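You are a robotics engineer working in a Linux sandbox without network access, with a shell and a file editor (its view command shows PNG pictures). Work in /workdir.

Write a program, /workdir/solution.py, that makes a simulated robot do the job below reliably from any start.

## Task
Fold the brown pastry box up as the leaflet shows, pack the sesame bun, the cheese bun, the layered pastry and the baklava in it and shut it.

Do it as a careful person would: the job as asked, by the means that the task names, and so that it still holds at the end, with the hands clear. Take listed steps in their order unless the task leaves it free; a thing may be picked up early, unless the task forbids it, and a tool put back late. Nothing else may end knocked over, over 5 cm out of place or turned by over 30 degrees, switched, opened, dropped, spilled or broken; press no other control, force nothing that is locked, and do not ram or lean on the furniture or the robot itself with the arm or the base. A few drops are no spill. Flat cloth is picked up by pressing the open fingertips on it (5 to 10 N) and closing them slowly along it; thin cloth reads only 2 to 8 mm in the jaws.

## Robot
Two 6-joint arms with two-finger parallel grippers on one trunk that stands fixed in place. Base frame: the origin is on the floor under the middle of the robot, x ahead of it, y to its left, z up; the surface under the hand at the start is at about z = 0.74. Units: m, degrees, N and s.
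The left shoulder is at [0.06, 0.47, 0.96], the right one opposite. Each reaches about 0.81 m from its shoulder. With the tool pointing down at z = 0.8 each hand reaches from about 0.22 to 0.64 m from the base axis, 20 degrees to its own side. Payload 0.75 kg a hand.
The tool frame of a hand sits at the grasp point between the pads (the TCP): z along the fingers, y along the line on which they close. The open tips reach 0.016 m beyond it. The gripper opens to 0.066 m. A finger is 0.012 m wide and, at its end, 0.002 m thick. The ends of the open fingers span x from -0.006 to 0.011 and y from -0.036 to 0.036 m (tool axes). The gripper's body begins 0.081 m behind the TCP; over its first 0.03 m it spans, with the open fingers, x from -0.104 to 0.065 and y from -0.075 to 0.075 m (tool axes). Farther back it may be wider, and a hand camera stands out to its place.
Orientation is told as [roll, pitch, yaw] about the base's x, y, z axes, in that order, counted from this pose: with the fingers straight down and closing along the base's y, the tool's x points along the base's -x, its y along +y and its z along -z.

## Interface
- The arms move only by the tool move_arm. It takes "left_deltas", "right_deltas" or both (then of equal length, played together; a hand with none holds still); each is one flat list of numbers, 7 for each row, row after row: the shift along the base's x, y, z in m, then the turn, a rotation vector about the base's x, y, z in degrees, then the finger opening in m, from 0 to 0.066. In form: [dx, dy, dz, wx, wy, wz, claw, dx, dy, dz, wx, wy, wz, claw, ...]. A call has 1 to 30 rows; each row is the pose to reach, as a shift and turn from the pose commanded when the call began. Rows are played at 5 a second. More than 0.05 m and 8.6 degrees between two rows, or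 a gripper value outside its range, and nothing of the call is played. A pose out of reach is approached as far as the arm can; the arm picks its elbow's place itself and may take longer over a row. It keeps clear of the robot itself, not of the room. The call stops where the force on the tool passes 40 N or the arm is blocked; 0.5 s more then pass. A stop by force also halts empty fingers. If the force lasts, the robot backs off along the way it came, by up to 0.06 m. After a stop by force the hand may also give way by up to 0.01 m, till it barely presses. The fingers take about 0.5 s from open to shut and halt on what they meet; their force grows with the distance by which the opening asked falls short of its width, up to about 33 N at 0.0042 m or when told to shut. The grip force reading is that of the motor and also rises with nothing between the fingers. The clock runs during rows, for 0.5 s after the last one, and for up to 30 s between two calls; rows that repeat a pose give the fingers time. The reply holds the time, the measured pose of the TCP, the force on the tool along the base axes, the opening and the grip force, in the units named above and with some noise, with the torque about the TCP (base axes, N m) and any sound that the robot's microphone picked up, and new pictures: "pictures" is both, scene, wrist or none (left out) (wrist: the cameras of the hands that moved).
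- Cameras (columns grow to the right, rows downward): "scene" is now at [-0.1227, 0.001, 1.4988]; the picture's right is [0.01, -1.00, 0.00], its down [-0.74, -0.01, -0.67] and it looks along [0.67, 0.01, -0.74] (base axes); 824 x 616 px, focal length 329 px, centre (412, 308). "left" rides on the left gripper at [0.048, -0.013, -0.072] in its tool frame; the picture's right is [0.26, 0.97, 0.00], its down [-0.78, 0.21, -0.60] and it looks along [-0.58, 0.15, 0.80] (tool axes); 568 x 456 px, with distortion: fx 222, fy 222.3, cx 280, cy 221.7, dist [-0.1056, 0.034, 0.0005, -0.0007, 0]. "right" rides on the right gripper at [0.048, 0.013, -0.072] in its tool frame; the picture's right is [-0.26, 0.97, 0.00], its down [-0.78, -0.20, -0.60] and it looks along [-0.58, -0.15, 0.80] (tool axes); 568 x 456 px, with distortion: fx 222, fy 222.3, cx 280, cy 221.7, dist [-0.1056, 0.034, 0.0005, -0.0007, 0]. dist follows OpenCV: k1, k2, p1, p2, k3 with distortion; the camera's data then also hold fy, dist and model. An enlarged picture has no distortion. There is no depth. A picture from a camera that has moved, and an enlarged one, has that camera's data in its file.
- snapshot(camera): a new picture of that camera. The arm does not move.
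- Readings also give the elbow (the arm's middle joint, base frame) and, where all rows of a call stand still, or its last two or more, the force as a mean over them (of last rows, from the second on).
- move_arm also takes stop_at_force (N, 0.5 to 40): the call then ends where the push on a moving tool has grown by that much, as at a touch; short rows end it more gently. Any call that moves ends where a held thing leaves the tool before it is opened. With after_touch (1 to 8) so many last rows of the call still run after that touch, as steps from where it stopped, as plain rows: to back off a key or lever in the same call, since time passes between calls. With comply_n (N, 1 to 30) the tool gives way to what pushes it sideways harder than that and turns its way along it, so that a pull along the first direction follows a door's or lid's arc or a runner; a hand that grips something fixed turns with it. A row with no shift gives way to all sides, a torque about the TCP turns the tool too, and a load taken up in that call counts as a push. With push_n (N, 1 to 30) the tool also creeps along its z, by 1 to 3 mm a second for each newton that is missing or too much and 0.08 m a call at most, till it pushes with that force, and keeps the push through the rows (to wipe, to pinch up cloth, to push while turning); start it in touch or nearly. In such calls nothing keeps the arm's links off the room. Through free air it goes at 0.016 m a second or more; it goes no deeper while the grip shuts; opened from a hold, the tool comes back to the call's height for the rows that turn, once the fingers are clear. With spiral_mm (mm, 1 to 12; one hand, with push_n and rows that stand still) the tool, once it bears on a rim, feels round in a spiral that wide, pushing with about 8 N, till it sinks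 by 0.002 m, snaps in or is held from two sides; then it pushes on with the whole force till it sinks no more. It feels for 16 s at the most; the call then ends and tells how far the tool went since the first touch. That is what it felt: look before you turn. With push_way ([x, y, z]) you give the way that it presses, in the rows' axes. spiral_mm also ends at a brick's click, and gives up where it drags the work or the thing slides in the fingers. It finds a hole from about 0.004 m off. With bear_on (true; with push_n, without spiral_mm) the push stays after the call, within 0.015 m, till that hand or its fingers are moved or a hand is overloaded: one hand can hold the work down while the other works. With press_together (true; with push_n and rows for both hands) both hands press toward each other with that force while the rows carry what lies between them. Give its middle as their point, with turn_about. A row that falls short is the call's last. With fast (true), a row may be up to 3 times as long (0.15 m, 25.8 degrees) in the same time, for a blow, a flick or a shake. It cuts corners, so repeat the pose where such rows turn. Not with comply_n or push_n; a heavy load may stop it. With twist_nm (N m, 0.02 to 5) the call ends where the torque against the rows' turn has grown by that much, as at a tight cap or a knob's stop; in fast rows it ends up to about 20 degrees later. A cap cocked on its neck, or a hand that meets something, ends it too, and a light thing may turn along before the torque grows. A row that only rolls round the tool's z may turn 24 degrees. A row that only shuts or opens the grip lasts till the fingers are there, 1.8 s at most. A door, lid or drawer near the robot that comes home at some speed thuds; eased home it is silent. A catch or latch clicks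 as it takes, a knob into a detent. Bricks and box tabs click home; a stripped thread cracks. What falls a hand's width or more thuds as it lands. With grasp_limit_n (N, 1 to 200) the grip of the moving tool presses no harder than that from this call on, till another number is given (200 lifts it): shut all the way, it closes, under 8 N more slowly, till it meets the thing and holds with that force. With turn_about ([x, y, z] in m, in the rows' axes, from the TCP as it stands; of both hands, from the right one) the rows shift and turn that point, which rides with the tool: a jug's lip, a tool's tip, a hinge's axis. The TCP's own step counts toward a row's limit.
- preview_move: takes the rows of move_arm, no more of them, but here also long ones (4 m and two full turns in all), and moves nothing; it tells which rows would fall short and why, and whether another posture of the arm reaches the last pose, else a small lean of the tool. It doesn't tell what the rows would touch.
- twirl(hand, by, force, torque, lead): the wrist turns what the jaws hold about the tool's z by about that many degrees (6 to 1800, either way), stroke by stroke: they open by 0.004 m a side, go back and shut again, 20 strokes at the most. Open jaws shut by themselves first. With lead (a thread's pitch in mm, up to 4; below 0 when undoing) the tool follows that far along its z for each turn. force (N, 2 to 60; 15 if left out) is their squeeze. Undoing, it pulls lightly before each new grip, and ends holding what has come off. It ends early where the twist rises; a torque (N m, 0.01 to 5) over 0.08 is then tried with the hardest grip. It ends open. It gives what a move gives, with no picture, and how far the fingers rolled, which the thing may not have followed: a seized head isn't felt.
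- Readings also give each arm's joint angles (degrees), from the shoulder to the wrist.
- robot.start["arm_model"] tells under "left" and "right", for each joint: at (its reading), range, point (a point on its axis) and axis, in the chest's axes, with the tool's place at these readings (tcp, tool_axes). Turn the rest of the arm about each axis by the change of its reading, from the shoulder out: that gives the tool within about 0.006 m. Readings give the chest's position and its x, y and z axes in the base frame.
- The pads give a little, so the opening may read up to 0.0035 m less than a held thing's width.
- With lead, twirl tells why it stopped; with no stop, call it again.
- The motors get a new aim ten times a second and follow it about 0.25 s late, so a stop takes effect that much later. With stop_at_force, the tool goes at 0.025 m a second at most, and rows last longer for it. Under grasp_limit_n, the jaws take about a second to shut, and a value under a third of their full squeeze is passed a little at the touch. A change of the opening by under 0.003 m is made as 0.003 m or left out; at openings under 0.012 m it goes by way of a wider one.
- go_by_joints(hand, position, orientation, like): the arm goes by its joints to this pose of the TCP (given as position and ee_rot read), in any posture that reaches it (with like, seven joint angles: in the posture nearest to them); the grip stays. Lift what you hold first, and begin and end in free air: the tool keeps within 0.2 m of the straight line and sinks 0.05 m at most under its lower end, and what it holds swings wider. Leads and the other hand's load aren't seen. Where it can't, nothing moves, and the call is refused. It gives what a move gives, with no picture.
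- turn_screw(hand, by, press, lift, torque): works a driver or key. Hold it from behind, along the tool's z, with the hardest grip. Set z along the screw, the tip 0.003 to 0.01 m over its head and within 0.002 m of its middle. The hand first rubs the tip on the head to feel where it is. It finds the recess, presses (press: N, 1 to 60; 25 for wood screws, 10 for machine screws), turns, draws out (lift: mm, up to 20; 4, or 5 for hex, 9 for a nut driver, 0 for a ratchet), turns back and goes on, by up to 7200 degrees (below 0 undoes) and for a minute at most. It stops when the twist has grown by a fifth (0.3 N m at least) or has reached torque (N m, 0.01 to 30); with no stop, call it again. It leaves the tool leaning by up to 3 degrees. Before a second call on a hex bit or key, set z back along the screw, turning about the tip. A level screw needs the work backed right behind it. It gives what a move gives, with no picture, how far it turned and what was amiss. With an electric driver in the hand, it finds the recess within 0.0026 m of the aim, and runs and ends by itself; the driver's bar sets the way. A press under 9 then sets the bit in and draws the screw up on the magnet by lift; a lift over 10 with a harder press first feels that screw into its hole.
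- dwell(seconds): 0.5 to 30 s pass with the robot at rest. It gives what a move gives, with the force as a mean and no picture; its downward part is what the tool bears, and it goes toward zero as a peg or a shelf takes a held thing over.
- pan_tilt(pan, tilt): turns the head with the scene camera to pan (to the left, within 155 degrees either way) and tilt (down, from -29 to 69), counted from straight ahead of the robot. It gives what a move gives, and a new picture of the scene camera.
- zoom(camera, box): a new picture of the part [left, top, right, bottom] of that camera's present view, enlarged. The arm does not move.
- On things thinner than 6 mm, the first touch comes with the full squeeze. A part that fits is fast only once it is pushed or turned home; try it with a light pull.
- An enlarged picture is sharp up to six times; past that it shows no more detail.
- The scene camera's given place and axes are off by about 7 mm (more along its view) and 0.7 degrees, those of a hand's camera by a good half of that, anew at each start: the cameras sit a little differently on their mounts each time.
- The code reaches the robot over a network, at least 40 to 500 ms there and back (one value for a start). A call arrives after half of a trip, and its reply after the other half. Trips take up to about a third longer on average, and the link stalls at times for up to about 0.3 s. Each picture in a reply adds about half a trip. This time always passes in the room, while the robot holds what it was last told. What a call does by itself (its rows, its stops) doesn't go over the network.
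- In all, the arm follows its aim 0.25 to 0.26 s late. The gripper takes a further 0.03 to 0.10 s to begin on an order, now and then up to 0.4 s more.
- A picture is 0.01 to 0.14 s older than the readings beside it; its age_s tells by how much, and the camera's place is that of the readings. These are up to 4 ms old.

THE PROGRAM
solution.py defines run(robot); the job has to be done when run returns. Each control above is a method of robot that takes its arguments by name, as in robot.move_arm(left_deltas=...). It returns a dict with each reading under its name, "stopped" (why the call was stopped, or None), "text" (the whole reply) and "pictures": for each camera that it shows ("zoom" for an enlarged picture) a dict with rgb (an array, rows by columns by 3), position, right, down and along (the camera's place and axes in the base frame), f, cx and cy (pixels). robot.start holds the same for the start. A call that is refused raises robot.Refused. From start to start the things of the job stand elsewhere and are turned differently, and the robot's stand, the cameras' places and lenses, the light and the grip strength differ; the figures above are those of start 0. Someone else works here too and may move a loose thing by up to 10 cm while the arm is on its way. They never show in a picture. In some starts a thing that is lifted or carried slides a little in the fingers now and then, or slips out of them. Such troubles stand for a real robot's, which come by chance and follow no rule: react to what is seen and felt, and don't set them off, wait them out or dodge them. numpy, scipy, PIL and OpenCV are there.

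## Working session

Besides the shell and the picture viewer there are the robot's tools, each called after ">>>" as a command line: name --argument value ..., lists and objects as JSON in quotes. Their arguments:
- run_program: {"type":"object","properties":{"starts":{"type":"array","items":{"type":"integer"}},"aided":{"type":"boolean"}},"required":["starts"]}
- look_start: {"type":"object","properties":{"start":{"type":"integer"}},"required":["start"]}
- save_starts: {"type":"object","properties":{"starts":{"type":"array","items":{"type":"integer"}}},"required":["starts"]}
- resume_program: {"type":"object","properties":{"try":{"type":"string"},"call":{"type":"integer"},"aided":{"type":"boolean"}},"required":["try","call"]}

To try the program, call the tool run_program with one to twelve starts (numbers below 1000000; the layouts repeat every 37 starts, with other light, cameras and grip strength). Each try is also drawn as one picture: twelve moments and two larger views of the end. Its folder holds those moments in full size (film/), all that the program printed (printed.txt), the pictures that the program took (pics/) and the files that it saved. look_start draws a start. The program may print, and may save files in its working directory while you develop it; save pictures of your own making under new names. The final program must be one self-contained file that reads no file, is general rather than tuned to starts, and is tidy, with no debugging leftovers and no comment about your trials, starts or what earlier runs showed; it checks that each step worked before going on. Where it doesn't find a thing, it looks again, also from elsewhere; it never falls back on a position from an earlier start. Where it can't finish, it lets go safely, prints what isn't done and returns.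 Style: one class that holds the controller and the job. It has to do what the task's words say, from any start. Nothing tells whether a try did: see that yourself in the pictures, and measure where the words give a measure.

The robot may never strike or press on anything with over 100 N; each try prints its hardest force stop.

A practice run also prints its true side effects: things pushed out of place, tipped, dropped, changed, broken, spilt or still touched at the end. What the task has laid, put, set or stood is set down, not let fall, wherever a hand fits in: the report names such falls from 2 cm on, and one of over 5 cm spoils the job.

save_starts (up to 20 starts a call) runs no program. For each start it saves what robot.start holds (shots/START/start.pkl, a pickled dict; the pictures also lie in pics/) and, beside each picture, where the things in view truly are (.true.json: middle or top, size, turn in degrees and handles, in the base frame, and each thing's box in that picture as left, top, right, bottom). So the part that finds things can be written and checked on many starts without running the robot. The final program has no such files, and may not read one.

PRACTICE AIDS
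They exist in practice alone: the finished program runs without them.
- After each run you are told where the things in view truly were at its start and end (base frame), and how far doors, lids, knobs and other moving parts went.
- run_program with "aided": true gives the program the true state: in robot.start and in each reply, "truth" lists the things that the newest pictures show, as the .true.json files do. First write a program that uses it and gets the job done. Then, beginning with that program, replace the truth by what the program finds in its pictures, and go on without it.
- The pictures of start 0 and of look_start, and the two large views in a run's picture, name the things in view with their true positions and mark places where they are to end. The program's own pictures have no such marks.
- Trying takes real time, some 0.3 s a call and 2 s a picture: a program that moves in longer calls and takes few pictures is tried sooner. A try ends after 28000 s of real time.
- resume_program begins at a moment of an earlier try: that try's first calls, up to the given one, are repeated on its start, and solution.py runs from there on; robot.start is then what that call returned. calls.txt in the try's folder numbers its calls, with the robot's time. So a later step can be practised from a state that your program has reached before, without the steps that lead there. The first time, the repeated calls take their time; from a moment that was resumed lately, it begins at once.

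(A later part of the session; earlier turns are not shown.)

```bash
cd /workdir && cat src/c_ctrl.py
```

```text
class Setback(Exception):
    """A step did not go as planned."""


class PastryBoxJob:
    """Drives both arms in calibrated coordinates and does the job."""

    def __init__(self, robot):
        self.robot = robot
        self.reading = dict(robot.start)
        self.head = robot.start["pictures"][SCENE]
        self.joint_offset = {hand: np.zeros(6) for hand in MIRROR}
        self.mount = {camera: np.zeros(6) for camera in (LEFT, RIGHT, SCENE)}
        self.box, self.folds, self.questions = None, np.zeros(PANEL_COUNT), ()
        self.room, self.clicks, self.locked, self.packed = None, 0, False, []
        self.hands = {hand: SimpleNamespace(finger=0, lag=np.zeros(6), trim=np.zeros(6)) for hand in MIRROR}
        for hand, state in self.hands.items():
            self.take_up(hand)
            state.sent = state.sent[0], TOOL_DOWN

    # ------------------------------------------------------------ motion

    def call(self, control, **arguments):
        try:
            reply = getattr(self.robot, control)(**arguments)
        except self.robot.Refused as refusal:
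            raise Setback(f"{control} was refused: {refusal}") from None
        self.reading.update(reply)
        self.clicks += sum(line.count("click") for line in reply["text"].splitlines() if "heard" in line)
        return reply

    def told_pose(self, hand):
        R = Rotation.from_euler("xyz", self.reading[hand + "_ee_rot"], degrees=True).as_matrix() @ TOOL_DOWN
        return np.array(self.reading[hand + "_position"]), R

    def joints(self, hand):
        coarse = np.radians(self.reading[hand + "_joint angles"])[[0, 1, 3, 4, 5, 6]]
        q = inverse(hand, *self.told_pose(hand), coarse)
        return coarse if q is None else q

    def gap(self, hand):
        return self.reading[hand + "_grip_width"]

    def tip_in_tool(self, hand, gap):
        """The steered point: the end of one finger's inner face, or midway between the two."""
        return vec(TIP_X, self.hands[hand].finger * gap / 2, TIP_Z)

    def tip(self, hand):
        p, R = forward(hand, self.joints(hand) + self.joint_offset[hand])
        return p + R @ self.tip_in_tool(hand, self.gap(hand))

    def miss(self, hand):
        """How far the tip is from where it was sent."""
        return self.tip(hand) - self.hands[hand].p

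    def steer_finger(self, hand, finger):
        state = self.hands[hand]
        state.p = state.p + state.R[:, 1] * (finger - state.finger) * state.gap / 2
        state.finger = finger

    def resting_command(self, hand):
        """The command that keeps the hand where it is; the robot falls back on it after a stop."""
        q = self.joints(hand)
        return forward(hand, q - sag(hand, q))

    def take_up(self, hand, sent=None):
        """Goes on from where the hand is."""
        state = self.hands[hand]
        state.p, state.R = self.tip(hand), forward(hand, self.joints(hand) + self.joint_offset[hand])[1]
        state.q, state.gap, state.push = self.joints(hand), self.gap(hand), NONE
        state.sent = sent or self.resting_command(hand)

    def posture(self, hand, p, R, gap, near=None):
        """Joint readings that put the tip at p, None if the arm has none."""
        q = inverse(hand, p - R @ self.tip_in_tool(hand, gap), R, near)
        if q is None:
            return None
        q = q - self.joint_offset[hand]
        return q if ((q > JOINT_RANGE[:, 0]) & (q < JOINT_RANGE[:, 1])).all() else None

    def eased(self, hand, p, R, gap):
        """The orientation, leaned toward the shoulder if the arm cannot reach p otherwise."""
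        axis = unit(np.cross(R[:, 2], p - shoulder(hand)))
        for angle in range(0, 40, 2):
            tried = turn(axis * angle) @ R
            if wrist_reach(hand, p, tried) < 0.595 and self.posture(hand, p, tried, gap) is not None:
                return tried
        return R

    def spread_out(self, paths, step, twist):
        """Fills the paths in with small steps, the same number for each hand."""
        keys = ("p", "R", "gap", "push")
        rows = {hand: [{key: getattr(self.hands[hand], key) for key in keys}] for hand in paths}
        for k in range(max(map(len, paths.values()))):
            legs = {hand: (rows[hand][-1], {**rows[hand][-1], **path[min(k, len(path) - 1)]})
                    for hand, path in paths.items()}
            count = max(max(np.linalg.norm(b["p"] - a["p"]) / step, np.linalg.norm(turn_between(b["R"], a["R"])) / twist)
                        for a, b in legs.values())
            count = max(1, int(np.ceil(count - 1e-6)))
            for hand, (a, b) in legs.items():
                for share in np.arange(1, count + 1) / count:
                    row = {key: a[key] * (1 - share) + b[key] * share for key in ("p", "gap", "push")}
                    rows[hand].append({**row, "R": turn(turn_between(b["R"], a["R"]) * share) @ a["R"]})
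        return {hand: path[1:] for hand, path in rows.items()}

    def commands(self, hand, rows):
        """Poses to command so that the soft joints reach the rows and press with the rows' push."""
        state, out = self.hands[hand], []
        last, lag = state.q, state.lag
        for row in rows:
            q = self.posture(hand, row["p"], row["R"], row["gap"], last)
            if q is None or row["p"][2] < TABLE - 0.006:
                raise Setback(f"the {hand} hand cannot go to {np.round(row['p'], 3)}")
            lag, last = np.clip(lag + (q - last) / np.radians(0.25), -1, 1), q
            give = jacobian(hand, q, self.tip_in_tool(hand, row["gap"])).T @ row["push"] / JOINT_STIFFNESS
            droop = sag(hand, q)
            lead = (JOINT_FRICTION + FRICTION_PER_SAG * np.abs(droop)) * lag
            out.append((*forward(hand, q - droop + lead + give + state.trim), row["gap"]))
        return out, dict(rows[-1], q=last, lag=lag)

    def move(self, paths, step=0.03, twist=7, hold=0, **options):
        """Moves the hands along lists of waypoints, each with any of p, R, gap and push, and stays hold rows."""
        paths = {hand: [path] if isinstance(path, dict) else path for hand, path in paths.items()}
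        rows = {hand: path + path[-1:] * hold for hand, path in self.spread_out(paths, step, twist).items()}
        planned = {hand: self.commands(hand, path) for hand, path in rows.items()}
        reply = self.play([dict(zip(rows, poses)) for poses in zip(*(poses for poses, _ in planned.values()))], **options)
        for hand, (_, reached) in planned.items():
            vars(self.hands[hand]).update(reached)
        return reply

    def within_limits(self, goals):
        """The commands with more of them in between wherever a step is longer than the robot allows."""
        rows = [{hand: self.hands[hand].sent for hand in goals[0]}]
        for goal in goals:
            legs = {hand: (p, R, goal[hand][0] - p, turn_between(goal[hand][1], R)) for hand, (p, R, *_) in rows[-1].items()}
            count = 1 + int(max(max(np.linalg.norm(leg[2]) / 0.048, np.linalg.norm(leg[3]) / 8.3) for leg in legs.values()))
            rows += [{hand: (p + shift * share, turn(twist * share) @ R, goal[hand][2])
                      for hand, (p, R, shift, twist) in legs.items()} for share in np.arange(1, count + 1) / count]
        return rows[1:]

    def play(self, goals, pictures=None, carrying=False, **options):
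        """Sends the commands; card that slips from between the fingers halts the robot but is no reason to end."""
        while goals:
            goals = self.within_limits(goals)
            batch, goals = goals[:30], goals[30:]
            for hand in batch[0]:
                p0, R0 = self.hands[hand].sent
                options[hand + "_deltas"] = [float(x) for p, R, gap in (row[hand] for row in batch)
                                             for x in (*(p - p0), *turn_between(R, R0), np.clip(gap, 0, FULL_GAP))]
            if pictures and not goals:
                options["pictures"] = pictures
            reply = self.call("move_arm", **options)
            slipped = re.search(r"row (\d+).*left the tool", reply["stopped"] or "")
            if slipped and not carrying:
                resting = {hand: (*state.sent, state.gap) for hand, state in self.hands.items()}
                goals = [{**resting, **row} for row in batch[int(slipped[1]) - 1:] + goals]
                for hand, state in self.hands.items():
                    state.sent = self.resting_command(hand)
            elif reply["stopped"]:
                for hand in MIRROR:
                    self.take_up(hand)
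                raise Setback(f"the arm was stopped: {reply['stopped']}")
            else:
                for hand, (p, R, _) in batch[-1].items():
                    self.hands[hand].sent = p, R
                if max(map(float, re.findall(r"short by ([\d.]+) m", reply["text"])), default=0) > 0.008:
                    for hand in batch[-1]:
                        self.take_up(hand, self.hands[hand].sent)
                    raise Setback("the arm fell short")
        return reply

    def settle(self, hand):
        """In free air: takes out what the tip is still off."""
        state = self.hands[hand]
        state.trim = np.clip(state.trim + state.q - self.joints(hand), -0.02, 0.02)

    def travel(self, goals, **options):
        """Long moves through free air, evenly in the joints and never lower than their ends."""
        paths = {}
        for hand, goal in goals.items():
            state = self.hands[hand]
            goal = {"R": state.R, "gap": state.gap, **goal}
            q = self.posture(hand, goal["p"], goal["R"], goal["gap"])
            if q is None:
                raise Setback(f"the {hand} hand cannot reach {np.round(goal['p'], 3)}")
            paths[hand], state.trim = [], np.zeros(6)
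            count = 2 + int(np.abs(q - state.q).max() / np.radians(7))
            for share in np.arange(1, count + 1) / count:
                p, R = forward(hand, state.q + (q - state.q) * share + self.joint_offset[hand])
                p = p + R @ self.tip_in_tool(hand, goal["gap"])
                p[2] = max(p[2], min(state.p[2], goal["p"][2]))
                paths[hand].append(dict(p=p, R=R, gap=goal["gap"], push=NONE))
        return self.move(paths, step=0.047, twist=8.2, **options)

    def clear_height(self, hand):
        """The height at which a hand passes over all that is on its side of the table."""
        card = card_points(self.box, self.folds) if self.box is not None else np.zeros((1, 3))
        near = card[:, 2] if hand == LEFT else card[card[:, 1] < card[:, 1].min() + 0.18, 2]
        return max(TABLE + 0.1, near.max() + 0.04)

    def lift(self, *hands):
        """Takes the hands straight up, with the jaws a little open so that no card comes along."""
        paths = {}
        for hand in hands:
            state = self.hands[hand]
            up, gap = vec(*state.p[:2], max(state.p[2], self.clear_height(hand))), max(state.gap, 0.012)
            paths[hand] = [dict(push=NONE), dict(p=up, R=self.eased(hand, up, state.R, gap), gap=gap)]
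        self.move(paths)

    def park(self, *hands):
        """Takes the hands out of the way and out of the head camera's view of the work."""
        spots = {hand: vec(0.3, -0.52 * MIRROR[hand], TABLE + 0.29) for hand in hands}
        hands = [hand for hand in hands if np.linalg.norm(self.hands[hand].p - spots[hand]) > 0.04]
        low = [hand for hand in hands if self.hands[hand].p[2] < self.clear_height(hand) - 0.005]
        if low:
            self.lift(*low)
        for hand in hands:
            self.steer_finger(hand, 0)
        if hands:
            self.travel({hand: dict(p=spots[hand], R=self.leaning(0, 0, 45, False)) for hand in hands}, hold=1)
        for hand in hands:
            self.resync(hand)

    def let_go(self):
        """Frees both hands from whatever they hold or press on, and parks them."""
        for hand, state in self.hands.items():
            for back in (0.03, 0.0, 0.0):
                try:
                    if state.p[2] < self.clear_height(hand):
                        self.steer_finger(hand, 0)
                        opened = min(FULL_GAP, max(state.gap, self.gap(hand) + 0.014))
                        self.move({hand: [dict(push=NONE), dict(gap=opened), {}, dict(p=state.p - back * state.R[:, 2])]})
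                    self.park(hand)
                    break
                except Setback:
                    continue

    def resync(self, hand):
        """In free air: a hand that rests far from its goal shows that the robot's commanded pose is another."""
        state = self.hands[hand]
        (p, R), (goal, axes) = self.told_pose(hand), forward(hand, state.q)
        if np.linalg.norm(p - goal) > 0.005 or np.linalg.norm(turn_between(R, axes)) > 1.5:
            state.sent = state.sent[0] + p - goal, R @ axes.T @ state.sent[1]

    # ------------------------------------------------------------ the box's frame

    def at(self, x, y, z=0.0):
        return apply(self.box, vec(x, y, z))

    def way(self, x, y, z=0.0):
        return self.box[:3, :3] @ vec(x, y, z)

    def in_box(self, p):
        return (p - self.box[:3, 3]) @ self.box[:3, :3]

    def leaning(self, to_x, to_y, facing, in_box=True):
        """Tool orientation with the wrist leaning toward X and Y and the hand's camera facing a bearing."""
        c, s = cos_sin(facing)
        R = tool_axes(-vec(*np.tan(np.radians([to_x, to_y])), 1), vec(-s, c, 0))
        return self.box[:3, :3] @ R if in_box else R

    def reaching(self, hand, points, facing, lean=(0, 0), reach=0.575):
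        """The orientation with the least added lean toward the shoulder that brings all points within reach."""
        toward = unit((shoulder(hand) - np.mean(points, 0))[:2]) @ self.box[:2, :2]
        for extra in np.arange(0, 0.7, 0.025):
            R = self.leaning(*np.degrees(np.arctan(np.tan(np.radians(lean)) + extra * toward)), facing)
            if wrist_reach(hand, np.array(points), R) < reach:
                return R
        raise Setback(f"the box is out of the {hand} hand's reach")

    def tip_clearance(self, hand, R):
        """How far the lowest corner of the fingertip lies below the steered point."""
        finger = self.hands[hand].finger
        thickness = abs(R[2, 1]) if finger == 0 else max(0, -finger * R[2, 1])
        return abs(R[2, 0]) * TIP_HALF_WIDTH + thickness * TIP_THICKNESS

    # ------------------------------------------------------------ seeing

    def camera_pose(self, view, joint_offset, mount):
        pose = view.told @ nudge(mount)
        if view.camera == SCENE:
            return pose
        true, told = (rigid(*forward(view.camera, view.q + offset)[::-1]) for offset in (joint_offset, 0))
        return true @ np.linalg.inv(told) @ pose

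    def view(self, camera, picture):
        view = make_view(picture)
        view.camera, view.q = camera, None if camera == SCENE else self.joints(camera)
        view.pose = self.camera_pose(view, self.joint_offset.get(camera), self.mount[camera])
        return view

    def hand_view(self, hand):
        return self.view(hand, self.call("snapshot", camera=hand)["pictures"][hand])

    def scene_view(self, points):
        """An enlarged picture of the head camera that shows all the points."""
        head = self.view(SCENE, self.head)
        pixels, size = project(head, points), np.array(head.rgb.shape[1::-1])
        half = np.minimum(((pixels.max(0) - pixels.min(0)) / size).max() / 2 * size + 12, size / 2)
        middle = np.clip((pixels.max(0) + pixels.min(0)) / 2, half, size - half)
        window = [int(x) for x in (*(middle - half), *(middle + half))]
        return self.view(SCENE, self.call("zoom", camera=SCENE, box=window)["pictures"]["zoom"])

    def area_view(self, middle, span):
        return self.scene_view(np.array([(middle[0] + x, middle[1] + y, TABLE) for x in (-span, span) for y in (-span, span)]))

    def box_view(self, questions=()):
        states = [{}] + [states[k] for states in questions for k in (0, len(states) // 2, -1)]
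        return self.scene_view(np.vstack([card_points(self.box, with_angles(self.folds, state)) for state in states]))

    def turn_head(self, pan=8, tilt=54):
        self.head = self.call("pan_tilt", pan=pan, tilt=tilt)["pictures"][SCENE]
        return self.view(SCENE, self.head)

    def find_blank(self):
        """Finds the flat blank anywhere on the table and returns a close view of it with the fit."""
        for pan, tilt in ((8, 54), (25, 45), (-15, 45)):
            view = self.turn_head(pan, tilt)
            fits = [fit_box([view], pose, self.folds, (0.01, 0.01, 0.01, 0.5, 0.5, 3), reaches=(6, 4, 3, 3))
                    for pose in search_box(view, flat_pose(0.45, 0.1, 0), self.folds, 0.42, range(-90, 91, 2))]
            self.box = max(fits, key=lambda fit: fit.hits).pose
            view = self.box_view()
            fit = fit_box([view], self.box, self.folds, (0.02, 0.02, 0.02, 2, 2, 3))
            if fit.quality > 0.6:
                self.box = flat_pose(*place_of(fit.pose))
                return view, fit
        raise Setback("the flat box is not in sight")

    def look(self, *questions, hands=()):
        """Brings the box's place up to date, and its creases as far as they are asked about."""
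        sure = sure_part(self.folds, questions)
        views = [self.box_view(questions)] + [self.hand_view(hand) for hand in hands]
        fit = fit_place(views, self.box, sure)
        if fit.quality < 0.7:
            wide = self.area_view(self.at(0, 0.05), 0.4)
            found = max((fit_on_table([wide], pose, sure) for pose in search_box(wide, self.box, sure, 0.15, range(-44, 45, 2))),
                        key=lambda fit: fit.hits)
            if apart(found.pose, fit.pose) > 0.003:
                self.box = found.pose
                others = [self.box_view(questions)] + views[1:]
                fit, views = max((fit, views), (fit_place(others, self.box, sure), others), key=lambda pair: pair[0].quality)
        if fit.quality < 0.4:
            raise Setback("the box is not in sight")
        if questions:
            fit = fit_state(views, fit.pose, self.folds, questions)
            self.folds = fit.folds
        self.box = fit.pose
        return fit

    # ------------------------------------------------------------ calibration

    def calibrate(self):
        """Finds the joints' offsets and the cameras' places from pictures of the blank in several postures."""
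        postures = {LEFT: [(0, 0, 90), (-25, 0, 45), (20, 0, 0), (0, 30, -30), (0, 0, -90), (0, -20, 10)],
                    RIGHT: [(-10, -25, 90), (0, -5, 80), (-30, -10, 55), (-20, -35, 35), (15, -20, 5), (-5, -30, -25)]}
        self.park(LEFT, RIGHT)
        view, fit = self.find_blank()
        shots = [self.measure_shot(view, fit)]
        for hand, over in ((LEFT, -0.03), (RIGHT, -0.13)):
            for to_x, to_y, facing in postures[hand]:
                R, p = self.leaning(to_x, to_y, facing, False), self.at(0, over, 0.13)
                p[0] = np.clip(p[0], 0.33, 0.40)
                while wrist_reach(hand, p, R) > 0.575:
                    p[1] -= 0.01 * MIRROR[hand]
                reply = self.travel({hand: dict(p=p, R=R, gap=FULL_GAP)}, hold=2, pictures="wrist")
                view = self.view(hand, reply["pictures"][hand])
                fit = self.fit_loosely(view, self.tip(hand))
                if fit.quality > 0.7 and fit.hits > 60:
                    shots.append(self.measure_shot(view, fit))
                    self.solve_calibration(shots)
            self.park(hand)
            if sum(shot.view.camera == hand for shot in shots) < 4:
                raise Setback(f"the {hand} hand's camera does not see the flat box")
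            before = self.box
            self.look()
            if apart(before, self.box) > 0.006:
                raise Setback("the flat box has been moved")
        self.room = free_room(self.view(SCENE, self.head))

    def fit_loosely(self, view, tip):
        """Fits the blank to a picture of a hand whose pose may be some degrees off."""
        best = None
        for tilt in [NONE] + [sign * 3 * axis for axis in (X, Y, Z) for sign in (1, -1)]:
            start = rigid(turn(tilt), tip - turn(tilt) @ tip) @ self.box
            fit = fit_box([view], start, self.folds, (0.02, 0.02, 0.02, 6, 6, 6), reaches=(20, 14, 10, 7, 5, 3, 3))
            if best is None or fit.hits > best.hits:
                best = fit
            if best.quality > 0.9:
                break
        return best

    @staticmethod
    def measure_shot(view, fit):
        """The blank's pose before the camera, with weights that allow for what the model leaves out."""
        lever = np.radians(np.cross(np.eye(3), fit.pose[:3, 3] - view.pose[:3, 3]).T)
        carry = np.block([[np.eye(3), lever], [np.zeros((3, 3)), np.eye(3)]])
        covariance = fit.covariance + carry @ np.diag([0.0004] * 3 + [0.1 * (view.camera != SCENE)] * 3) ** 2 @ carry.T
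        return SimpleNamespace(view=view, seen=fit.pose, then=view.pose, weights=np.linalg.inv(np.linalg.cholesky(covariance)))

    def solve_calibration(self, shots):
        joint_spread = np.radians([0.6, 0.8, 0.8, 2.2, 2.2, 2.2])
        hand_spread, scene_spread = [0.003] * 3 + [0.35] * 3, [0.006, 0.006, 0.01, 0.6, 0.6, 0.6]
        spread = np.r_[joint_spread, joint_spread, hand_spread, hand_spread, scene_spread]

        def unpack(x):
            parts = (x[:30] * spread).reshape(5, 6)
            return (dict(zip((LEFT, RIGHT), parts)), dict(zip((LEFT, RIGHT, SCENE), parts[2:])),
                    self.box @ nudge(vec(x[30] / 100, x[31] / 100, 0, 0, 0, x[32])))

        def misfit(x):
            offsets, mounts, box = unpack(x)
            out = [x[:30]]
            for shot in shots:
                camera = shot.view.camera
                seen = shot.then @ np.linalg.inv(self.camera_pose(shot.view, offsets.get(camera), mounts[camera])) @ box
                out.append(shot.weights @ np.r_[seen[:3, 3] - shot.seen[:3, 3], turn_between(seen[:3, :3], shot.seen[:3, :3])])
            return np.concatenate(out)

        solution = least_squares(misfit, np.zeros(33), loss="soft_l1", f_scale=2)
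        self.joint_offset, self.mount, self.box = unpack(solution.x)
        for hand, state in self.hands.items():
            self.take_up(hand, state.sent)
        return solution
```

```bash
cd /workdir && sed -n 268,376p src/d_job.py
```

```text
    def roll_pose(self, front, over, lean, reach):
        """One fingertip on the inner wall near its end, the other behind the front wall."""
        top = min(0.8 * over, 90)
        folds = with_angles(self.folds, {FRONT: front, TOP: top, INNER: over - top})
        p, (c, s) = apply(panel_poses(np.eye(4), folds)[INNER], vec(0, -0.152 - reach, -CARD / 2)), cos_sin(over)
        slack = np.interp(over, (135, 165), (0.008, 0.001))
        gap = min((p[1] + END_Y + CARD / 2 + slack) / cos_sin(lean)[0], 0.064) if over > 80 else 0.064
        push = self.way(0, c, -s) * np.interp(over, (20, 60, 140, 165), (0, 4, 4, 0))
        return dict(p=self.at(*p), R=self.across_front(lean, np.interp(lean, (0, 30), (-32, 0))), gap=gap, push=push)

    def roll_inner_wall(self):
        """Rolls the inner wall over the ears and squeezes it against the front wall."""
        self.questions = [front_angles(range(39, 97, 3), [(top, inner) for top in (5, 30, 55, 75, 90) for inner in range(5, 110, 10)])]
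        self.bring_to(self.station((0.35, 0.335, 0.36), (0.145, 0.125, 0.165)), 0.016)
        self.hold_floor()
        stages = ((12, 35, 0.042), (35, 35, 0.043), (55, 34, 0.043), (75, 32, 0.043), (90, 26, 0.042), (105, 18, 0.042),
                  (120, 10, 0.042), (135, 5, 0.042), (150, 2, 0.042), (160, 0, 0.04), (170, 0, 0.036), (180, 0, 0.032))
        front, over = self.folds[FRONT], self.folds[TOP] + self.folds[INNER]
        stages = stages[sum(stage[0] < over - 5 for stage in stages[1:5]):]
        start = self.roll_pose(front, *stages[0])
        self.hover(RIGHT, start["p"] + self.way(0, -1, stages[0][0] / 60) * 0.018, start["R"], 0.064, 1)
        self.move({RIGHT: [self.roll_pose(angle, *stages[0]) for angle in np.linspace(min(front + 6, 88), 88, 3)]}, step=0.015)
        path = [self.roll_pose(90, *stage) for stage in stages[1:] for _ in range(1 + (stage[0] >= 120))]
        self.move({RIGHT: path}, step=0.01, twist=6, grasp_limit_n=200)
        self.move({RIGHT: dict(gap=0.004)}, hold=5)
        squeezed = self.hands[RIGHT].p
        self.move({RIGHT: [dict(gap=0.012, p=squeezed + self.way(0, 0.002)), {}, {},
                           dict(push=NONE, gap=0.025, p=squeezed + self.way(0, 0.008)), {}]})
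        self.folds[[FRONT, TOP, INNER]] = 90, 75, 103
        self.check(LEFT, RIGHT)

    def seat_tabs(self, force):
        """Draws the inner wall down between light jaws, then presses on the wall's top to square it."""
        self.grip_wall(self.at(0, -0.088, 0.026), self.across_front(0), force)
        self.move({LEFT: dict(p=self.hands[LEFT].p - 0.012 * Z, push=-force * Z)}, step=0.003, hold=2)
        self.release_wall()
        self.press_down(RIGHT, 0, -0.082, self.leaning(0, -30, -90), 15, 0.06, height=WALL + CARD)
        self.move({RIGHT: [dict(push=-force * Z) for force in (20, 20, 24, 24, 28)]}, hold=5)
        self.check(RIGHT)
        self.locked = self.clicks >= 2

    def front_is_rolled(self):
        return self.folds[FRONT] > 82 and self.folds[TOP] + self.folds[INNER] > 160

    def build_front_wall(self):
        forces = iter((5, 8, 12, 15))
        self.until(lambda: self.folds[FRONT] > 35, self.raise_front, 7, "the front wall does not come up")
        self.until(self.front_is_rolled, self.roll_inner_wall, 4, "the inner wall does not stay rolled over")
        self.until(lambda: self.locked, lambda: self.seat_tabs(next(forces)), 4, "the tabs do not click into their slots")
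        self.folds[[FRONT, TOP, INNER, *SIDE.values()]] = 90

    # ------------------------------------------------------------ back wall and lid

    def rise(self):
        return self.folds[BACK] + self.folds[LID]

    def on_front_wall(self, tilt):
        """Jaws across the rolled wall, with the tray tipped about its back edge."""
        R = turn(-tilt * X)
        p = vec(0, END_Y, min(tilt / 5000, 0.003)) + R @ vec(0, -0.088 - END_Y, 0.03)
        return dict(p=self.at(*p), R=self.box[:3, :3] @ R @ self.leaning(0, 0, 0, False))

    def crease_back_wall(self):
        """Tips the empty tray against the flat lid, so that the lid stands off the table afterwards."""
        self.questions = [lid_angles(0, 45)]
        self.bring_to(self.station((0.35, 0.335, 0.37), (0.15, 0.135, 0.17)), 0.02)
        self.grip_wall(**self.on_front_wall(0))
        self.move({LEFT: [self.on_front_wall(tilt) for tilt in range(5, 66, 5)]}, hold=8)
        self.move({LEFT: [self.on_front_wall(tilt) for tilt in (*range(60, 5, -5), 7, 4, 2, 0)]})
        self.release_wall()
        self.folds[BACK] = 17
        self.check()

    def hold_front_wall(self):
        if not self.pressing(RIGHT):
            self.bring_to(self.station((0.35, 0.335, 0.37), (0.14, 0.13, 0.16)), 0.024)
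            self.press_down(RIGHT, 0, -0.087, self.leaning(0, -30, -90), 16, 0.06, height=WALL + CARD)
            self.look()

    def behind_lid(self, rise, reach, lean):
        """A fingertip on the outer face of the lid, with the back wall as far up as it goes before the lid bends."""
        back = min(rise, np.interp(rise, (0, 20, 100), (0, 12, 90)))
        T = panel_poses(self.box, with_angles(self.folds, {BACK: back, LID: rise - back}))[LID]
        return dict(p=apply(T, vec(0, LID_START + reach, -CARD / 2)), R=self.leaning(0, lean, 0))

    def raise_lid(self):
        """Gets a finger under the lid and pushes it over until the back wall stands."""
        self.questions = [lid_angles(0, 100)]
        self.hold_front_wall()
        rest = np.clip(self.rise() - 5, 6, 30)
        start = self.behind_lid(rest, 0.245, 30)
        self.hover(LEFT, start["p"], start["R"], FULL_GAP, 1)
        stages = ((rest + 2, 0.215, 30), (rest + 14, 0.205, 30), (48, 0.195, 30), (58, 0.18, 25), (72, 0.165, 12),
                  (86, 0.16, 0), (100, 0.16, 0), (115, 0.165, 0), (126, 0.165, 0))
        rising = [self.behind_lid(*stage) for stage in stages]
        self.move({LEFT: rising})
        self.move({RIGHT: [dict(push=NONE), dict(p=self.at(0, -0.09, 0.075)), dict(p=self.at(0, -0.2, 0.12))]})
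        closing = [self.behind_lid(rise, 0.165, 0) for rise in (135, 145, 155)]
        self.move({LEFT: closing}, hold=12)
        self.move({LEFT: closing[::-1] + rising[:3:-1]})
        self.move({LEFT: dict(p=self.hands[LEFT].p - 0.085 * self.hands[LEFT].R[:, 2])})
        self.folds[[BACK, LID]] = 44, 30
        self.check(LEFT, RIGHT)

    def raise_back_wall(self):
        self.until(lambda: self.rise() > 10, self.crease_back_wall, 3, "the back wall does not take a crease")
        self.until(lambda: self.rise() > 60, self.raise_lid, 4, "the back wall does not stay up")
```

```bash
cd /workdir && cat src/a_math.py
```

```text
"""Folds the pastry box as its leaflet shows, packs the four pastries and shuts the lid.

The hands and cameras are first calibrated on the flat blank. After that a hinged model of the box is
fitted to the pictures after every step, and all motions are laid out in the box's frame: origin in the
middle of its floor, Y toward the lid, X toward the far side wall. Units are m, N and degrees; only
joint angles are in radians.
"""
import re
from types import SimpleNamespace

import cv2
import numpy as np
from scipy.ndimage import maximum_filter
from scipy.optimize import least_squares, minimize
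from scipy.spatial.transform import Rotation

LEFT, RIGHT, SCENE = "left", "right", "scene"
MIRROR, OTHER = {LEFT: -1, RIGHT: 1}, {LEFT: RIGHT, RIGHT: LEFT}
X, Y, Z = np.eye(3)
NONE = np.zeros(3)
TABLE = 0.74
PLATFORM_X, PLATFORM_Z = 0.18, 0.833      # front edge and top of the plate that carries the arms


# ---------------------------------------------------------------- geometry

def vec(*values):
    return np.array(values, float)


def unit(v):
    return np.asarray(v, float) / np.linalg.norm(v)


def cos_sin(degrees):
    return np.cos(np.radians(degrees)), np.sin(np.radians(degrees))


def turn(rotvec):
    return Rotation.from_rotvec(rotvec, degrees=True).as_matrix()


def turn_between(to, start):
    return Rotation.from_matrix(to @ start.T).as_rotvec(degrees=True)


def about_y(a):
    return np.array([[np.cos(a), 0, np.sin(a)], [0, 1, 0], [-np.sin(a), 0, np.cos(a)]])


def about_z(a):
    return np.array([[np.cos(a), -np.sin(a), 0], [np.sin(a), np.cos(a), 0], [0, 0, 1]])


def tool_axes(along, closing):
    """Tool orientation with the fingers along one direction and closing as nearly as can be along another."""
    z = unit(along)
    y = unit(closing - z * (closing @ z))
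    return np.column_stack([np.cross(y, z), y, z])


def rigid(R, p):
    T = np.eye(4)
    T[:3, :3], T[:3, 3] = R, p
    return T


def nudge(six):
    """Rigid motion given as a shift and a rotation vector."""
    return rigid(turn(six[3:]), six[:3])


def flat_pose(x, y, yaw):
    return rigid(turn(yaw * Z), vec(x, y, TABLE))


def yaw_of(pose):
    return np.degrees(np.arctan2(pose[1, 0], pose[0, 0]))


def place_of(pose):
    return vec(*pose[:2, 3], yaw_of(pose))


def apart(a, b):
    """How far two poses of the box lie apart, a turn counting as at the ends of the blank."""
    x, y, yaw = place_of(np.linalg.inv(a) @ b)
    return max(np.hypot(x, y), np.radians(abs(yaw)) * 0.2)


def apply(T, points):
    return points @ T[:3, :3].T + T[:3, 3]


# ---------------------------------------------------------------- arm model

TOOL_DOWN = np.diag([-1.0, 1.0, -1.0])
UPPER_ARM, FOREARM, WRIST_TO_TCP = vec(0.06, 0, 0.3), 0.3, 0.1997
JOINT_RANGE = np.radians([[-175, 175], [-104, 70], [2, 178], [-175, 175], [-105, 126], [-175, 175]])
JOINT_FRICTION = np.radians([0.25, 0.6, 0.46, 0.14, 0.14, 0.33])    # lag behind the command
FRICTION_PER_SAG = vec(0, 0.18, 0, 0, 0, 0)                         # further lag under load
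JOINT_SAG = np.radians([0, 2.95, 1.75, 5.5, 4.5, 0])                # per metre of the hand's lever
JOINT_STIFFNESS = vec(70, 250, 200, 60, 90, 10)                     # N m per radian
TIP_X, TIP_Z, TIP_HALF_WIDTH, TIP_THICKNESS = 0.003, 0.015, 0.005, 0.002
FULL_GAP = 0.066
CREEP = 1.2                                                         # way of a dragging fingertip per way of the card
HAND_CORNERS = np.array([(x, side * y, -behind) for side in (1, -1) for x, y, behind in (      # from the tip
    (0.033, 0.075, 0.097), (-0.033, 0.075, 0.097), (0.065, 0.022, 0.088), (-0.104, 0.023, 0.105), (-0.104, 0.023, 0.16))])


def shoulder(hand):
    return vec(0.06, -0.47 * MIRROR[hand], 0.96)


def forward(hand, q):
    """TCP position and orientation at the given joint angles."""
    m = MIRROR[hand]
    waist = about_z(m * q[0])
    forearm = waist @ about_y(q[1] + q[2])
    R = forearm @ about_z(m * q[3]) @ about_y(q[4]) @ about_z(m * q[5])
    return shoulder(hand) + waist @ about_y(q[1]) @ UPPER_ARM + forearm[:, 2] * FOREARM + R[:, 2] * WRIST_TO_TCP, R


def inverse(hand, p, R, near=None):
    """Joint angles for a TCP pose, with the wrist as near as can be to a given posture; None if out of reach."""
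    m = MIRROR[hand]
    wrist = p - R[:, 2] * WRIST_TO_TCP - shoulder(hand)
    upper, kink = np.linalg.norm(UPPER_ARM), np.arctan2(UPPER_ARM[0], UPPER_ARM[2])
    if np.linalg.norm(wrist) > upper + FOREARM:
        return None
    waist = np.arctan2(wrist[1], wrist[0])
    elbow = np.arccos((wrist @ wrist - upper ** 2 - FOREARM ** 2) / (2 * upper * FOREARM))
    pitch = np.arctan2(np.hypot(*wrist[:2]), wrist[2])
    pitch -= np.arctan2(FOREARM * np.sin(elbow), upper + FOREARM * np.cos(elbow))
    M = (about_z(waist) @ about_y(pitch + elbow)).T @ R
    q = vec(m * waist, pitch - kink, elbow + kink, m * np.arctan2(M[1, 2], M[0, 2]),
            np.arccos(np.clip(M[2, 2], -1, 1)), m * np.arctan2(M[2, 1], -M[2, 0]))
    if near is None:
        return q
    flipped = q + [0, 0, 0, np.pi, -2 * q[4], np.pi]
    options = [near + (c - near + np.pi) % (2 * np.pi) - np.pi for c in (q, flipped)]
    return min(options, key=lambda c: np.abs(c - near).sum())


def wrist_reach(hand, tip, R):
    return np.linalg.norm(tip - R[:, 2] * (WRIST_TO_TCP + TIP_Z) - shoulder(hand), axis=-1).max()


def clear_of_platform(tip, R):
    corners = tip + HAND_CORNERS @ R.T
    return ((corners[:, 0] > PLATFORM_X + 0.015) | (corners[:, 2] > PLATFORM_Z + 0.02)).all()


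def jacobian(hand, q, point):
    """Velocity of a point of the tool for each joint."""
    m = MIRROR[hand]
    waist = about_z(m * q[0])
    forearm = waist @ about_y(q[1] + q[2])
    p, R = forward(hand, q)
    base, wrist = shoulder(hand), p - R[:, 2] * WRIST_TO_TCP
    axes = [m * Z, waist[:, 1], waist[:, 1], m * forearm[:, 2], (forearm @ about_z(m * q[3]))[:, 1], m * R[:, 2]]
    pivots = [base, base, wrist - forearm[:, 2] * FOREARM, wrist, wrist, wrist]
    return np.cross(axes, p + R @ point - np.array(pivots)).T


def sag(hand, q):
    return -JOINT_SAG * jacobian(hand, q, vec(-0.01, 0, -0.12))[2]


# ---------------------------------------------------------------- box model

CARD = 0.003
SIDE_X, END_Y, EAR_Y, WALL = 0.0865, 0.0915, 0.0884, 0.053
LID_X, LID_START, LID_END = 0.083, 0.1445, 0.319
(FLOOR, FRONT, TOP, INNER, BACK, LID, FLAP), PANEL_COUNT = range(7), 15
SIDE, WING = {1: 7, -1: 8}, {1: 9, -1: 10}
EAR = {(1, -1): 11, (1, 1): 12, (-1, -1): 13, (-1, 1): 14}


def blank_panels():
    """For each panel: its parent, a point on its crease, the way it extends from there and its outline."""
    def mirrored(half):
        return half + [(-x, y) for x, y in half[::-1]]

    panels = {
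        FLOOR: (None, (0, 0), (0, 0), mirrored([(SIDE_X, -END_Y), (SIDE_X, END_Y)])),
        FRONT: (FLOOR, (0, -END_Y), (0, -1), mirrored([(0.088, -END_Y), (0.088, -0.1445)])),
        TOP: (FRONT, (0, -0.1445), (0, -1), mirrored([(0.0845, -0.1445), (0.0845, -0.152)])),
        INNER: (TOP, (0, -0.152), (0, -1), mirrored([(0.0845, -0.152), (0.0815, -0.2035), (0.065, -0.2035),
                                                    (0.0635, -0.2065), (0.0325, -0.2065), (0.031, -0.2035)])),
        BACK: (FLOOR, (0, END_Y), (0, 1), mirrored([(0.087, END_Y), (0.087, LID_START)])),
        LID: (BACK, (0, LID_START), (0, 1), mirrored([(LID_X, LID_START), (LID_X, LID_END)])),
        FLAP: (LID, (0, LID_END), (0, 1), mirrored([(0.0785, LID_END), (0.0665, 0.365)]))}
    side = [(SIDE_X, -EAR_Y), (0.14, -EAR_Y), (0.14, EAR_Y), (SIDE_X, EAR_Y)]
    wing = [(LID_X, 0.1513), (0.091, 0.153), (0.101, 0.16), (0.111, 0.17), (0.12, 0.184), (0.129, 0.201),
            (0.129, 0.2955), (LID_X, 0.313)]
    ear = [(0.0905, EAR_Y), (0.1385, EAR_Y), (0.1385, 0.129), (0.1295, 0.149), (0.0905, 0.149)]
    for e in (1, -1):
        panels[SIDE[e]] = (FLOOR, (e * SIDE_X, 0), (e, 0), [(e * x, y) for x, y in side])
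        panels[WING[e]] = (LID, (e * LID_X, 0), (e, 0), [(e * x, y) for x, y in wing])
        for f in (1, -1):
            panels[EAR[e, f]] = (SIDE[e], (0, f * EAR_Y), (0, f), [(e * x, f * y) for x, y in ear])
    return [panels[i] for i in range(PANEL_COUNT)]


PANELS = blank_panels()
SLOTS = [[(e * x, y) for x, y in ((0.03, -0.0872), (0.0665, -0.0872), (0.0665, -0.0832), (0.03, -0.0832))]
         for e in (1, -1)]
OUTLINES = [(i, panel[3]) for i, panel in enumerate(PANELS)] + [(-1, slot) for slot in SLOTS]
MAP_CORNER, MAP_SCALE = vec(-0.175, -0.25), 2000


def panel_map():
    labels = np.full((1300, 700), -1, np.int16)
    for i, outline in OUTLINES:
        corners = np.round((np.array(outline) - MAP_CORNER) * MAP_SCALE * 16 - 8).astype(np.int32)
        cv2.fillPoly(labels, [corners], i, shift=4)
    return labels


PANEL_MAP = panel_map()


def panel_at(xy):
    """The panel at points of the flat blank, -1 beside it."""
    cell = np.nan_to_num((xy - MAP_CORNER) * MAP_SCALE).astype(int)
    return PANEL_MAP[np.clip(cell[..., 1], 0, 1299), np.clip(cell[..., 0], 0, 699)]


def edge_samples():
    """Points along all cuts and creases of the blank."""
    rows = []
    for i, outline in OUTLINES:
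        i, outline = max(i, FLOOR), np.array(outline)
        for a, b in zip(outline, np.roll(outline, -1, 0)):
            count, along = int(np.linalg.norm(b - a) / 0.005), unit(b - a)
            for share in (np.arange(count) + 0.5) / max(count, 1):
                p, out = a + (b - a) * share, vec(along[1], -along[0])
                out = out if panel_at(p - out * 0.001) == i else -out
                beyond = panel_at(p + out * 0.0007)
                if beyond < 0 or beyond == PANELS[i][0]:
                    rows.append((*p, *along, *out, i, beyond >= 0))
    rows = np.array(rows)
    return SimpleNamespace(at=rows[:, :2], along=rows[:, 2:4], out=rows[:, 4:6], panel=rows[:, 6].astype(int),
                           crease=rows[:, 7] > 0)


EDGES = edge_samples()


def panel_poses(pose, folds):
    """For each panel the motion that takes its place in the flat blank (mid-card) to its present one."""
    poses = [pose @ rigid(np.eye(3), Z * CARD / 2)]
    for (parent, crease, way, _), angle in zip(PANELS[1:], folds[1:]):
        crease, way, (c, s) = vec(*crease, 0), vec(*way, 0), cos_sin(angle)
        R = np.eye(3) + (c - 1) * (np.outer(way, way) + np.outer(Z, Z)) + s * (np.outer(Z, way) - np.outer(way, Z))
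        poses.append(poses[parent] @ rigid(R, crease - R @ crease))
    return np.array(poses)


def card_points(pose, folds):
    T = panel_poses(pose, folds)[EDGES.panel]
    return np.einsum("nij,nj->ni", T[:, :3, :2], EDGES.at) + T[:, :3, 3]


def angles_of(panel, low, high):
    """The states of one crease that a picture has to decide between."""
    return [{panel: angle} for angle in range(low, high + 1, 3)]


def lid_angles(low, high):
    """States of the back wall and the lid, with the lid between two angles to the table."""
    return [{BACK: back, LID: rise - back} for rise in np.arange(low, high, 1.5) for back in range(0, 97, 6)
            if -8 <= rise - back <= max(45, rise - 60) and back >= rise - 96]


def front_angles(fronts, rolled):
    """States of the front wall and of the two creases that are rolled over it."""
    return [{FRONT: front, TOP: top, INNER: inner} for front in fronts for top, inner in rolled]


# ---------------------------------------------------------------- pictures

def make_view(picture):
    """A picture with its camera as the robot tells it, made ready for finding edges."""
    u, _, v = np.linalg.svd(np.array([picture["right"], picture["down"], picture["along"]], float).T)
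    told = rigid(u @ v, picture["position"])
    rgb = np.ascontiguousarray(picture["rgb"][..., :3])
    red, blue = rgb[..., 0].astype(int), rgb[..., 2].astype(int)
    black, hidden = (cv2.dilate(cv2.morphologyEx(mask.astype(np.float32), cv2.MORPH_OPEN, np.ones((7, 7))), np.ones((9, 9)))
                     for mask in (red < 36, (red < 50) | ((red - blue < 18) & (red < 130))))
    lens = picture.get("dist")
    return SimpleNamespace(
        told=told, pose=told, rgb=rgb, black=black, hidden=hidden,
        focal=vec(picture["f"], picture.get("fy") or picture["f"]), centre=vec(picture["cx"], picture["cy"]) - 0.5,
        lens=np.zeros(5) if lens is None else np.array(lens, float),
        log=np.log(cv2.GaussianBlur(rgb.astype(np.float32), (0, 0), 0.8) + 12))


def project(view, points):
    d = (points - view.pose[:3, 3]) @ view.pose[:3, :3]
    depth = np.maximum(d[..., 2], 1e-3)
    x, y = d[..., 0] / depth, d[..., 1] / depth
    r = np.minimum(x * x + y * y, 4.0)
    k1, k2, p1, p2, k3 = view.lens
    radial = 1 + r * (k1 + r * (k2 + r * k3))
    bent = [x * radial + 2 * p1 * x * y + p2 * (r + 2 * x * x), y * radial + p1 * (r + 2 * y * y) + 2 * p2 * x * y]
    return np.stack(bent, -1) * view.focal + view.centre


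def sample(image, pixels, outside=0):
    pixels = pixels.astype(np.float32)
    return cv2.remap(image, pixels[..., 0], pixels[..., 1], cv2.INTER_LINEAR,
                     borderMode=cv2.BORDER_CONSTANT, borderValue=outside)


def yellowness(log):
    return (log[..., 0] + log[..., 1]) / 2 - log[..., 2]


def contrast_of(step):
    """Strength of a step in log colour; a change of hue counts more than one of brightness."""
    grey = step.mean(-1)
    return np.sqrt(grey ** 2 + 4 * ((step - grey[..., None]) ** 2).sum(-1))


def edge_points(view, poses):
    """Both corners of each card edge as the view shows them, and the edge's direction."""
    T = poses[EDGES.panel]
    at, along, out = (np.einsum("nij,nj->ni", T[:, :3, :2], a) for a in (EDGES.at, EDGES.along, EDGES.out))
    at = at + T[:, :3, 3]
    to_eye = view.pose[:3, 3] - at
    face = T[:, :3, 2] * np.sign((T[:, :3, 2] * to_eye).sum(1))[:, None] * CARD / 2
    return at + face, np.where(((out * to_eye).sum(1) > 0)[:, None], at - face, at + face), along


def in_sight(view, poses, points):
    """Which edge points lie before the camera with no other panel in between."""
    eye = view.pose[:3, 3]
    seen = (points - eye) @ view.pose[:3, 2] > 0.02
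    for i, T in enumerate(poses):
        a, b = (points - T[:3, 3]) @ T[:3, :3], (eye - T[:3, 3]) @ T[:3, :3]
        share = a[:, 2] / (a[:, 2] - b[2] + 1e-12)
        crossing = a[:, :2] + (b[:2] - a[:, :2]) * np.clip(share, 0, 1)[:, None]
        seen &= ~((EDGES.panel != i) & (share > 0) & (share < 1) & (np.abs(a[:, 2]) > 0.002) & (panel_at(crossing) == i))
    return seen


def edge_contrast(view, pose, folds, reach):
    """Contrast of the picture at each pixel offset across each visible edge point of the model."""
    poses = panel_poses(pose, folds)
    near, far, along = edge_points(view, poses)
    a, b = project(view, near), project(view, far)
    use = in_sight(view, poses, near) & (~EDGES.crease | (np.abs(folds[EDGES.panel]) > 25))
    index = np.flatnonzero(use & (sample(view.hidden, a[None], 1)[0] < 0.01))
    a, b = a[index], b[index]
    if not len(index):
        return index, a, a, np.zeros((0, 2 * reach + 1))
    tangent = project(view, near[index] + along[index] * 0.002) - a
    length = np.linalg.norm(tangent, axis=1, keepdims=True) + 1e-9
    normal = tangent[:, ::-1] * (1, -1) / length
    tangent *= np.minimum(1, 4 / length)
    contrast = 0
    for corner in (a, b):
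        pixels = corner[:, None] + normal[:, None] * np.arange(-reach - 1, reach + 2.0)[:, None]
        strip = np.mean([sample(view.log, pixels + tangent[:, None] * k) for k in (-1, -0.5, 0, 0.5, 1)], 0)
        strength = contrast_of(strip[:, 2:] - strip[:, :-2])
        contrast = contrast + np.where(sample(view.hidden, pixels, 1)[:, 1:-1] > 0.01, 0, strength) / 2
    return index, a, normal, contrast


def fit_box(views, pose, folds, spread, free=(), fold_spread=20, reaches=(12, 8, 5, 3, 3)):
    """Draws the model onto the edges in the pictures by moving the box and turning the creases in free."""
    free = list(free)
    prior = np.r_[spread, [fold_spread] * len(free)] ** -2.0
    x, information = np.zeros(len(prior)), np.diag(prior)
    hit, panel = np.zeros(0), np.zeros(0, int)

    def state(x):
        turned = folds.copy()
        turned[free] += x[6:]
        return rigid(turn(x[3:6]) @ pose[:3, :3], pose[:3, 3] + x[:3]), turned

    steps = np.r_[[1e-4] * 3, [0.02] * 3, [0.1] * len(free)]
    for reach in reaches:
        varied = [panel_poses(*state(x + step)) for step in np.diag(steps)]
        offsets, found = np.arange(-reach, reach + 1.0), []
        for view in views:
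            index, a, normal, contrast = edge_contrast(view, *state(x), reach)
            merit = np.minimum(contrast, 0.3) * np.exp(-0.6 * (offsets / reach) ** 2) + contrast * 1e-3
            best = np.clip(merit.argmax(1), 1, 2 * reach - 1)
            before, peak, after = (contrast[np.arange(len(index)), best + k] for k in (-1, 0, 1))
            miss = offsets[best] + np.clip((before - after) / np.minimum(before - 2 * peak + after, -1e-6) / 2, -0.5, 0.5)
            slopes = [((project(view, edge_points(view, p)[0][index]) - a) * normal).sum(1) for p in varied]
            found.append((np.array(slopes).T / steps, miss, np.clip((peak - 0.025) / 0.08, 0, 1), EDGES.panel[index]))
        J, miss, trust, panel = (np.concatenate(column) for column in zip(*found))
        change = np.zeros(len(x))
        for slack in (reach, reach / 2, reach / 3, reach / 3):
            weight = 0.25 * trust / (1 + ((miss - J @ change) / max(slack, 1)) ** 2) ** 2
            information = J.T @ (J * weight[:, None]) + np.diag(prior)
            change = np.linalg.solve(information, J.T @ (weight * miss) - prior * x)
        x = x + change
        hit = trust * (np.abs(miss - J @ change) < 1.5)
    fitted_pose, fitted_folds = state(x)
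    return SimpleNamespace(pose=fitted_pose, folds=fitted_folds, covariance=np.linalg.inv(information),
                           hits=hit.sum(), quality=hit.sum() / max(len(hit), 20),
                           panel_hits=np.bincount(panel, hit, PANEL_COUNT),
                           panel_points=np.bincount(panel, minlength=PANEL_COUNT))


def support(views, pose, folds):
    """How many of the model's visible edge points meet an edge in the pictures, beyond those that do by chance."""
    peaks = np.concatenate([edge_contrast(view, pose, folds, 2)[3].max(1, initial=0) for view in views])
    return (np.clip((peaks - 0.025) / 0.08, 0, 1) - 0.4).sum()


def with_angles(folds, angles):
    folds = folds.copy()
    folds[list(angles)] = list(angles.values())
    return folds


def fit_on_table(views, pose, folds, free=(), reaches=(8, 5, 3, 3)):
    fit = fit_box(views, pose, folds, (0.01, 0.01, 1e-4, 0.01, 0.01, 3), free, reaches=reaches)
    fit.pose = flat_pose(*place_of(fit.pose))
    return fit


def fit_place(views, pose, folds):
    """The card has so many parallel edges that the fit is also tried a little to each side."""
    fit = fit_on_table(views, pose, folds, reaches=(20, 12, 8, 5, 3, 3))
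    others = [fit_on_table(views, fit.pose @ rigid(np.eye(3), 0.008 * way), folds) for way in (X, -X, Y, -Y)]
    return max([fit] + others, key=lambda fit: fit.hits)


def creases_in(questions):
    return sorted({panel for states in questions for panel in states[0]})


def sure_part(folds, questions):
    """The model without the panels that hang on the creases in question."""
    return with_angles(folds, dict.fromkeys(creases_in(questions), np.nan))


def fit_state(views, pose, folds, questions):
    """Fits the creases from what is expected and from the likeliest answer to each question, and takes the better."""
    likeliest = folds
    for states in questions:
        likeliest = max((with_angles(likeliest, state) for state in states), key=lambda tried: support(views, pose, tried))
    fits = [fit_on_table(views, pose, start, creases_in(questions)) for start in (folds, likeliest)]
    return max(fits, key=lambda fit: support(views, fit.pose, fit.folds))


def top_view(view, image, xs, ys, height=0.0):
    """The image as seen from straight above, rows along x and columns along y."""
    x, y = np.meshgrid(xs, ys, indexing="ij")
    return sample(image, project(view, np.stack([x, y, np.full(x.shape, TABLE + height)], -1)))


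def edge_maps(view, hidden, middle, span, cell, rating):
    """The table seen from above, rated as an edge of each of 24 directions from the colours to its left and right."""
    xs, ys = (np.arange(-span, span, cell) + x for x in middle[:2])
    seen = cv2.erode(top_view(view, 1 - hidden, xs, ys), np.ones((5, 5))) > 0.5
    sides = [cv2.GaussianBlur(top_view(view, view.log, xs - s * cell, ys + c * cell), (0, 0), 0.7)
             for c, s in zip(*cos_sin(np.arange(0, 360, 15)))]
    edges = [cv2.dilate(edge * seen, np.ones((3, 3))) for edge in rating(np.array(sides), np.roll(sides, 12, 0))]
    return SimpleNamespace(edges=edges, seen=seen, corner=(xs[0], ys[0]), cell=cell, eye=view.pose[:3, 3])


def edge_votes(maps, points, ways, shifts):
    """For each shift along x and y, how well edge points with their directions meet the edges in the maps."""
    votes = np.zeros((len(shifts), len(shifts)))
    for ray, way in zip(points - maps.eye, ways):
        scale, way = (TABLE - maps.eye[2]) / min(ray[2], -0.01), way - ray * way[2] / min(ray[2], -0.01)
        rows, columns = (np.round((maps.eye[k] + (ray[k] + shifts) * scale - maps.corner[k]) / maps.cell).astype(int)
                         for k in (0, 1))
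        edge = maps.edges[round(np.degrees(np.arctan2(way[1], way[0])) / 15) % 24]
        votes += edge.take(rows, 0, mode="clip").take(columns, 1, mode="clip")
    return votes


def card_edge_rating(left, right):
    across = contrast_of(left - right)
    return np.clip((across - np.roll(across, 6, 0)) / 0.08, 0, 1)


def search_box(view, pose, folds, span, yaws):
    """Shifts and turns the model over the table and gives the poses that meet most edges of the picture."""
    maps = edge_maps(view, view.hidden, pose[:3, 3], span + 0.45, 0.003, card_edge_rating)
    maps.edges = [(edge - cv2.blur(edge, (21, 21))) * maps.seen for edge in maps.edges]
    shifts, found = np.arange(-span, span, 0.006), []
    for yaw in yaws:
        turned = rigid(turn(yaw * Z) @ pose[:3, :3], pose[:3, 3])
        poses = panel_poses(turned, folds)
        points, _, along = edge_points(view, poses)
        use = np.flatnonzero(in_sight(view, poses, points) & (~EDGES.crease | (np.abs(folds[EDGES.panel]) > 25)))[::2]
        votes = edge_votes(maps, points[use], along[use], shifts)
        i, j = np.unravel_index(votes.argmax(), votes.shape)
        found.append((votes[i, j], rigid(turned[:3, :3], turned[:3, 3] + vec(shifts[i], shifts[j], 0))))
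    return [place for _, place in sorted(found, key=lambda item: -item[0])[:4]]


def free_room(view):
    """A map of the distance from the grey and white things on the table, below 0 within them."""
    cell = 0.004
    xs, ys = np.arange(PLATFORM_X + 0.06, 0.85, cell), np.arange(-0.5, 0.75, cell)
    yellow, seen = top_view(view, yellowness(view.log), xs, ys), top_view(view, 1 - view.black, xs, ys) > 0.5
    grey = cv2.morphologyEx((seen & (yellow < 0.45 * np.median(yellow[seen]))).astype(np.uint8), cv2.MORPH_OPEN, np.ones((2, 2)))
    taken = np.zeros_like(grey)
    for contour in cv2.findContours(grey, cv2.RETR_EXTERNAL, cv2.CHAIN_APPROX_SIMPLE)[0]:
        hull = cv2.convexHull(contour)
        if cv2.contourArea(hull) * cell ** 2 > 0.004 and cv2.boundingRect(hull)[2] * cell < 0.7:
            cv2.fillConvexPoly(taken, hull, 1)
    outside, inside = (cv2.distanceTransform(mask, cv2.DIST_L2, 5) for mask in (1 - taken, taken))
    return SimpleNamespace(distance=np.minimum(outside - inside, 25) * np.float32(cell), corner=(ys[0], xs[0]), cell=cell)


def room_at(room, points):
    return sample(room.distance, ((points[:, 1::-1] - room.corner) / room.cell)[None], 1)[0]
```

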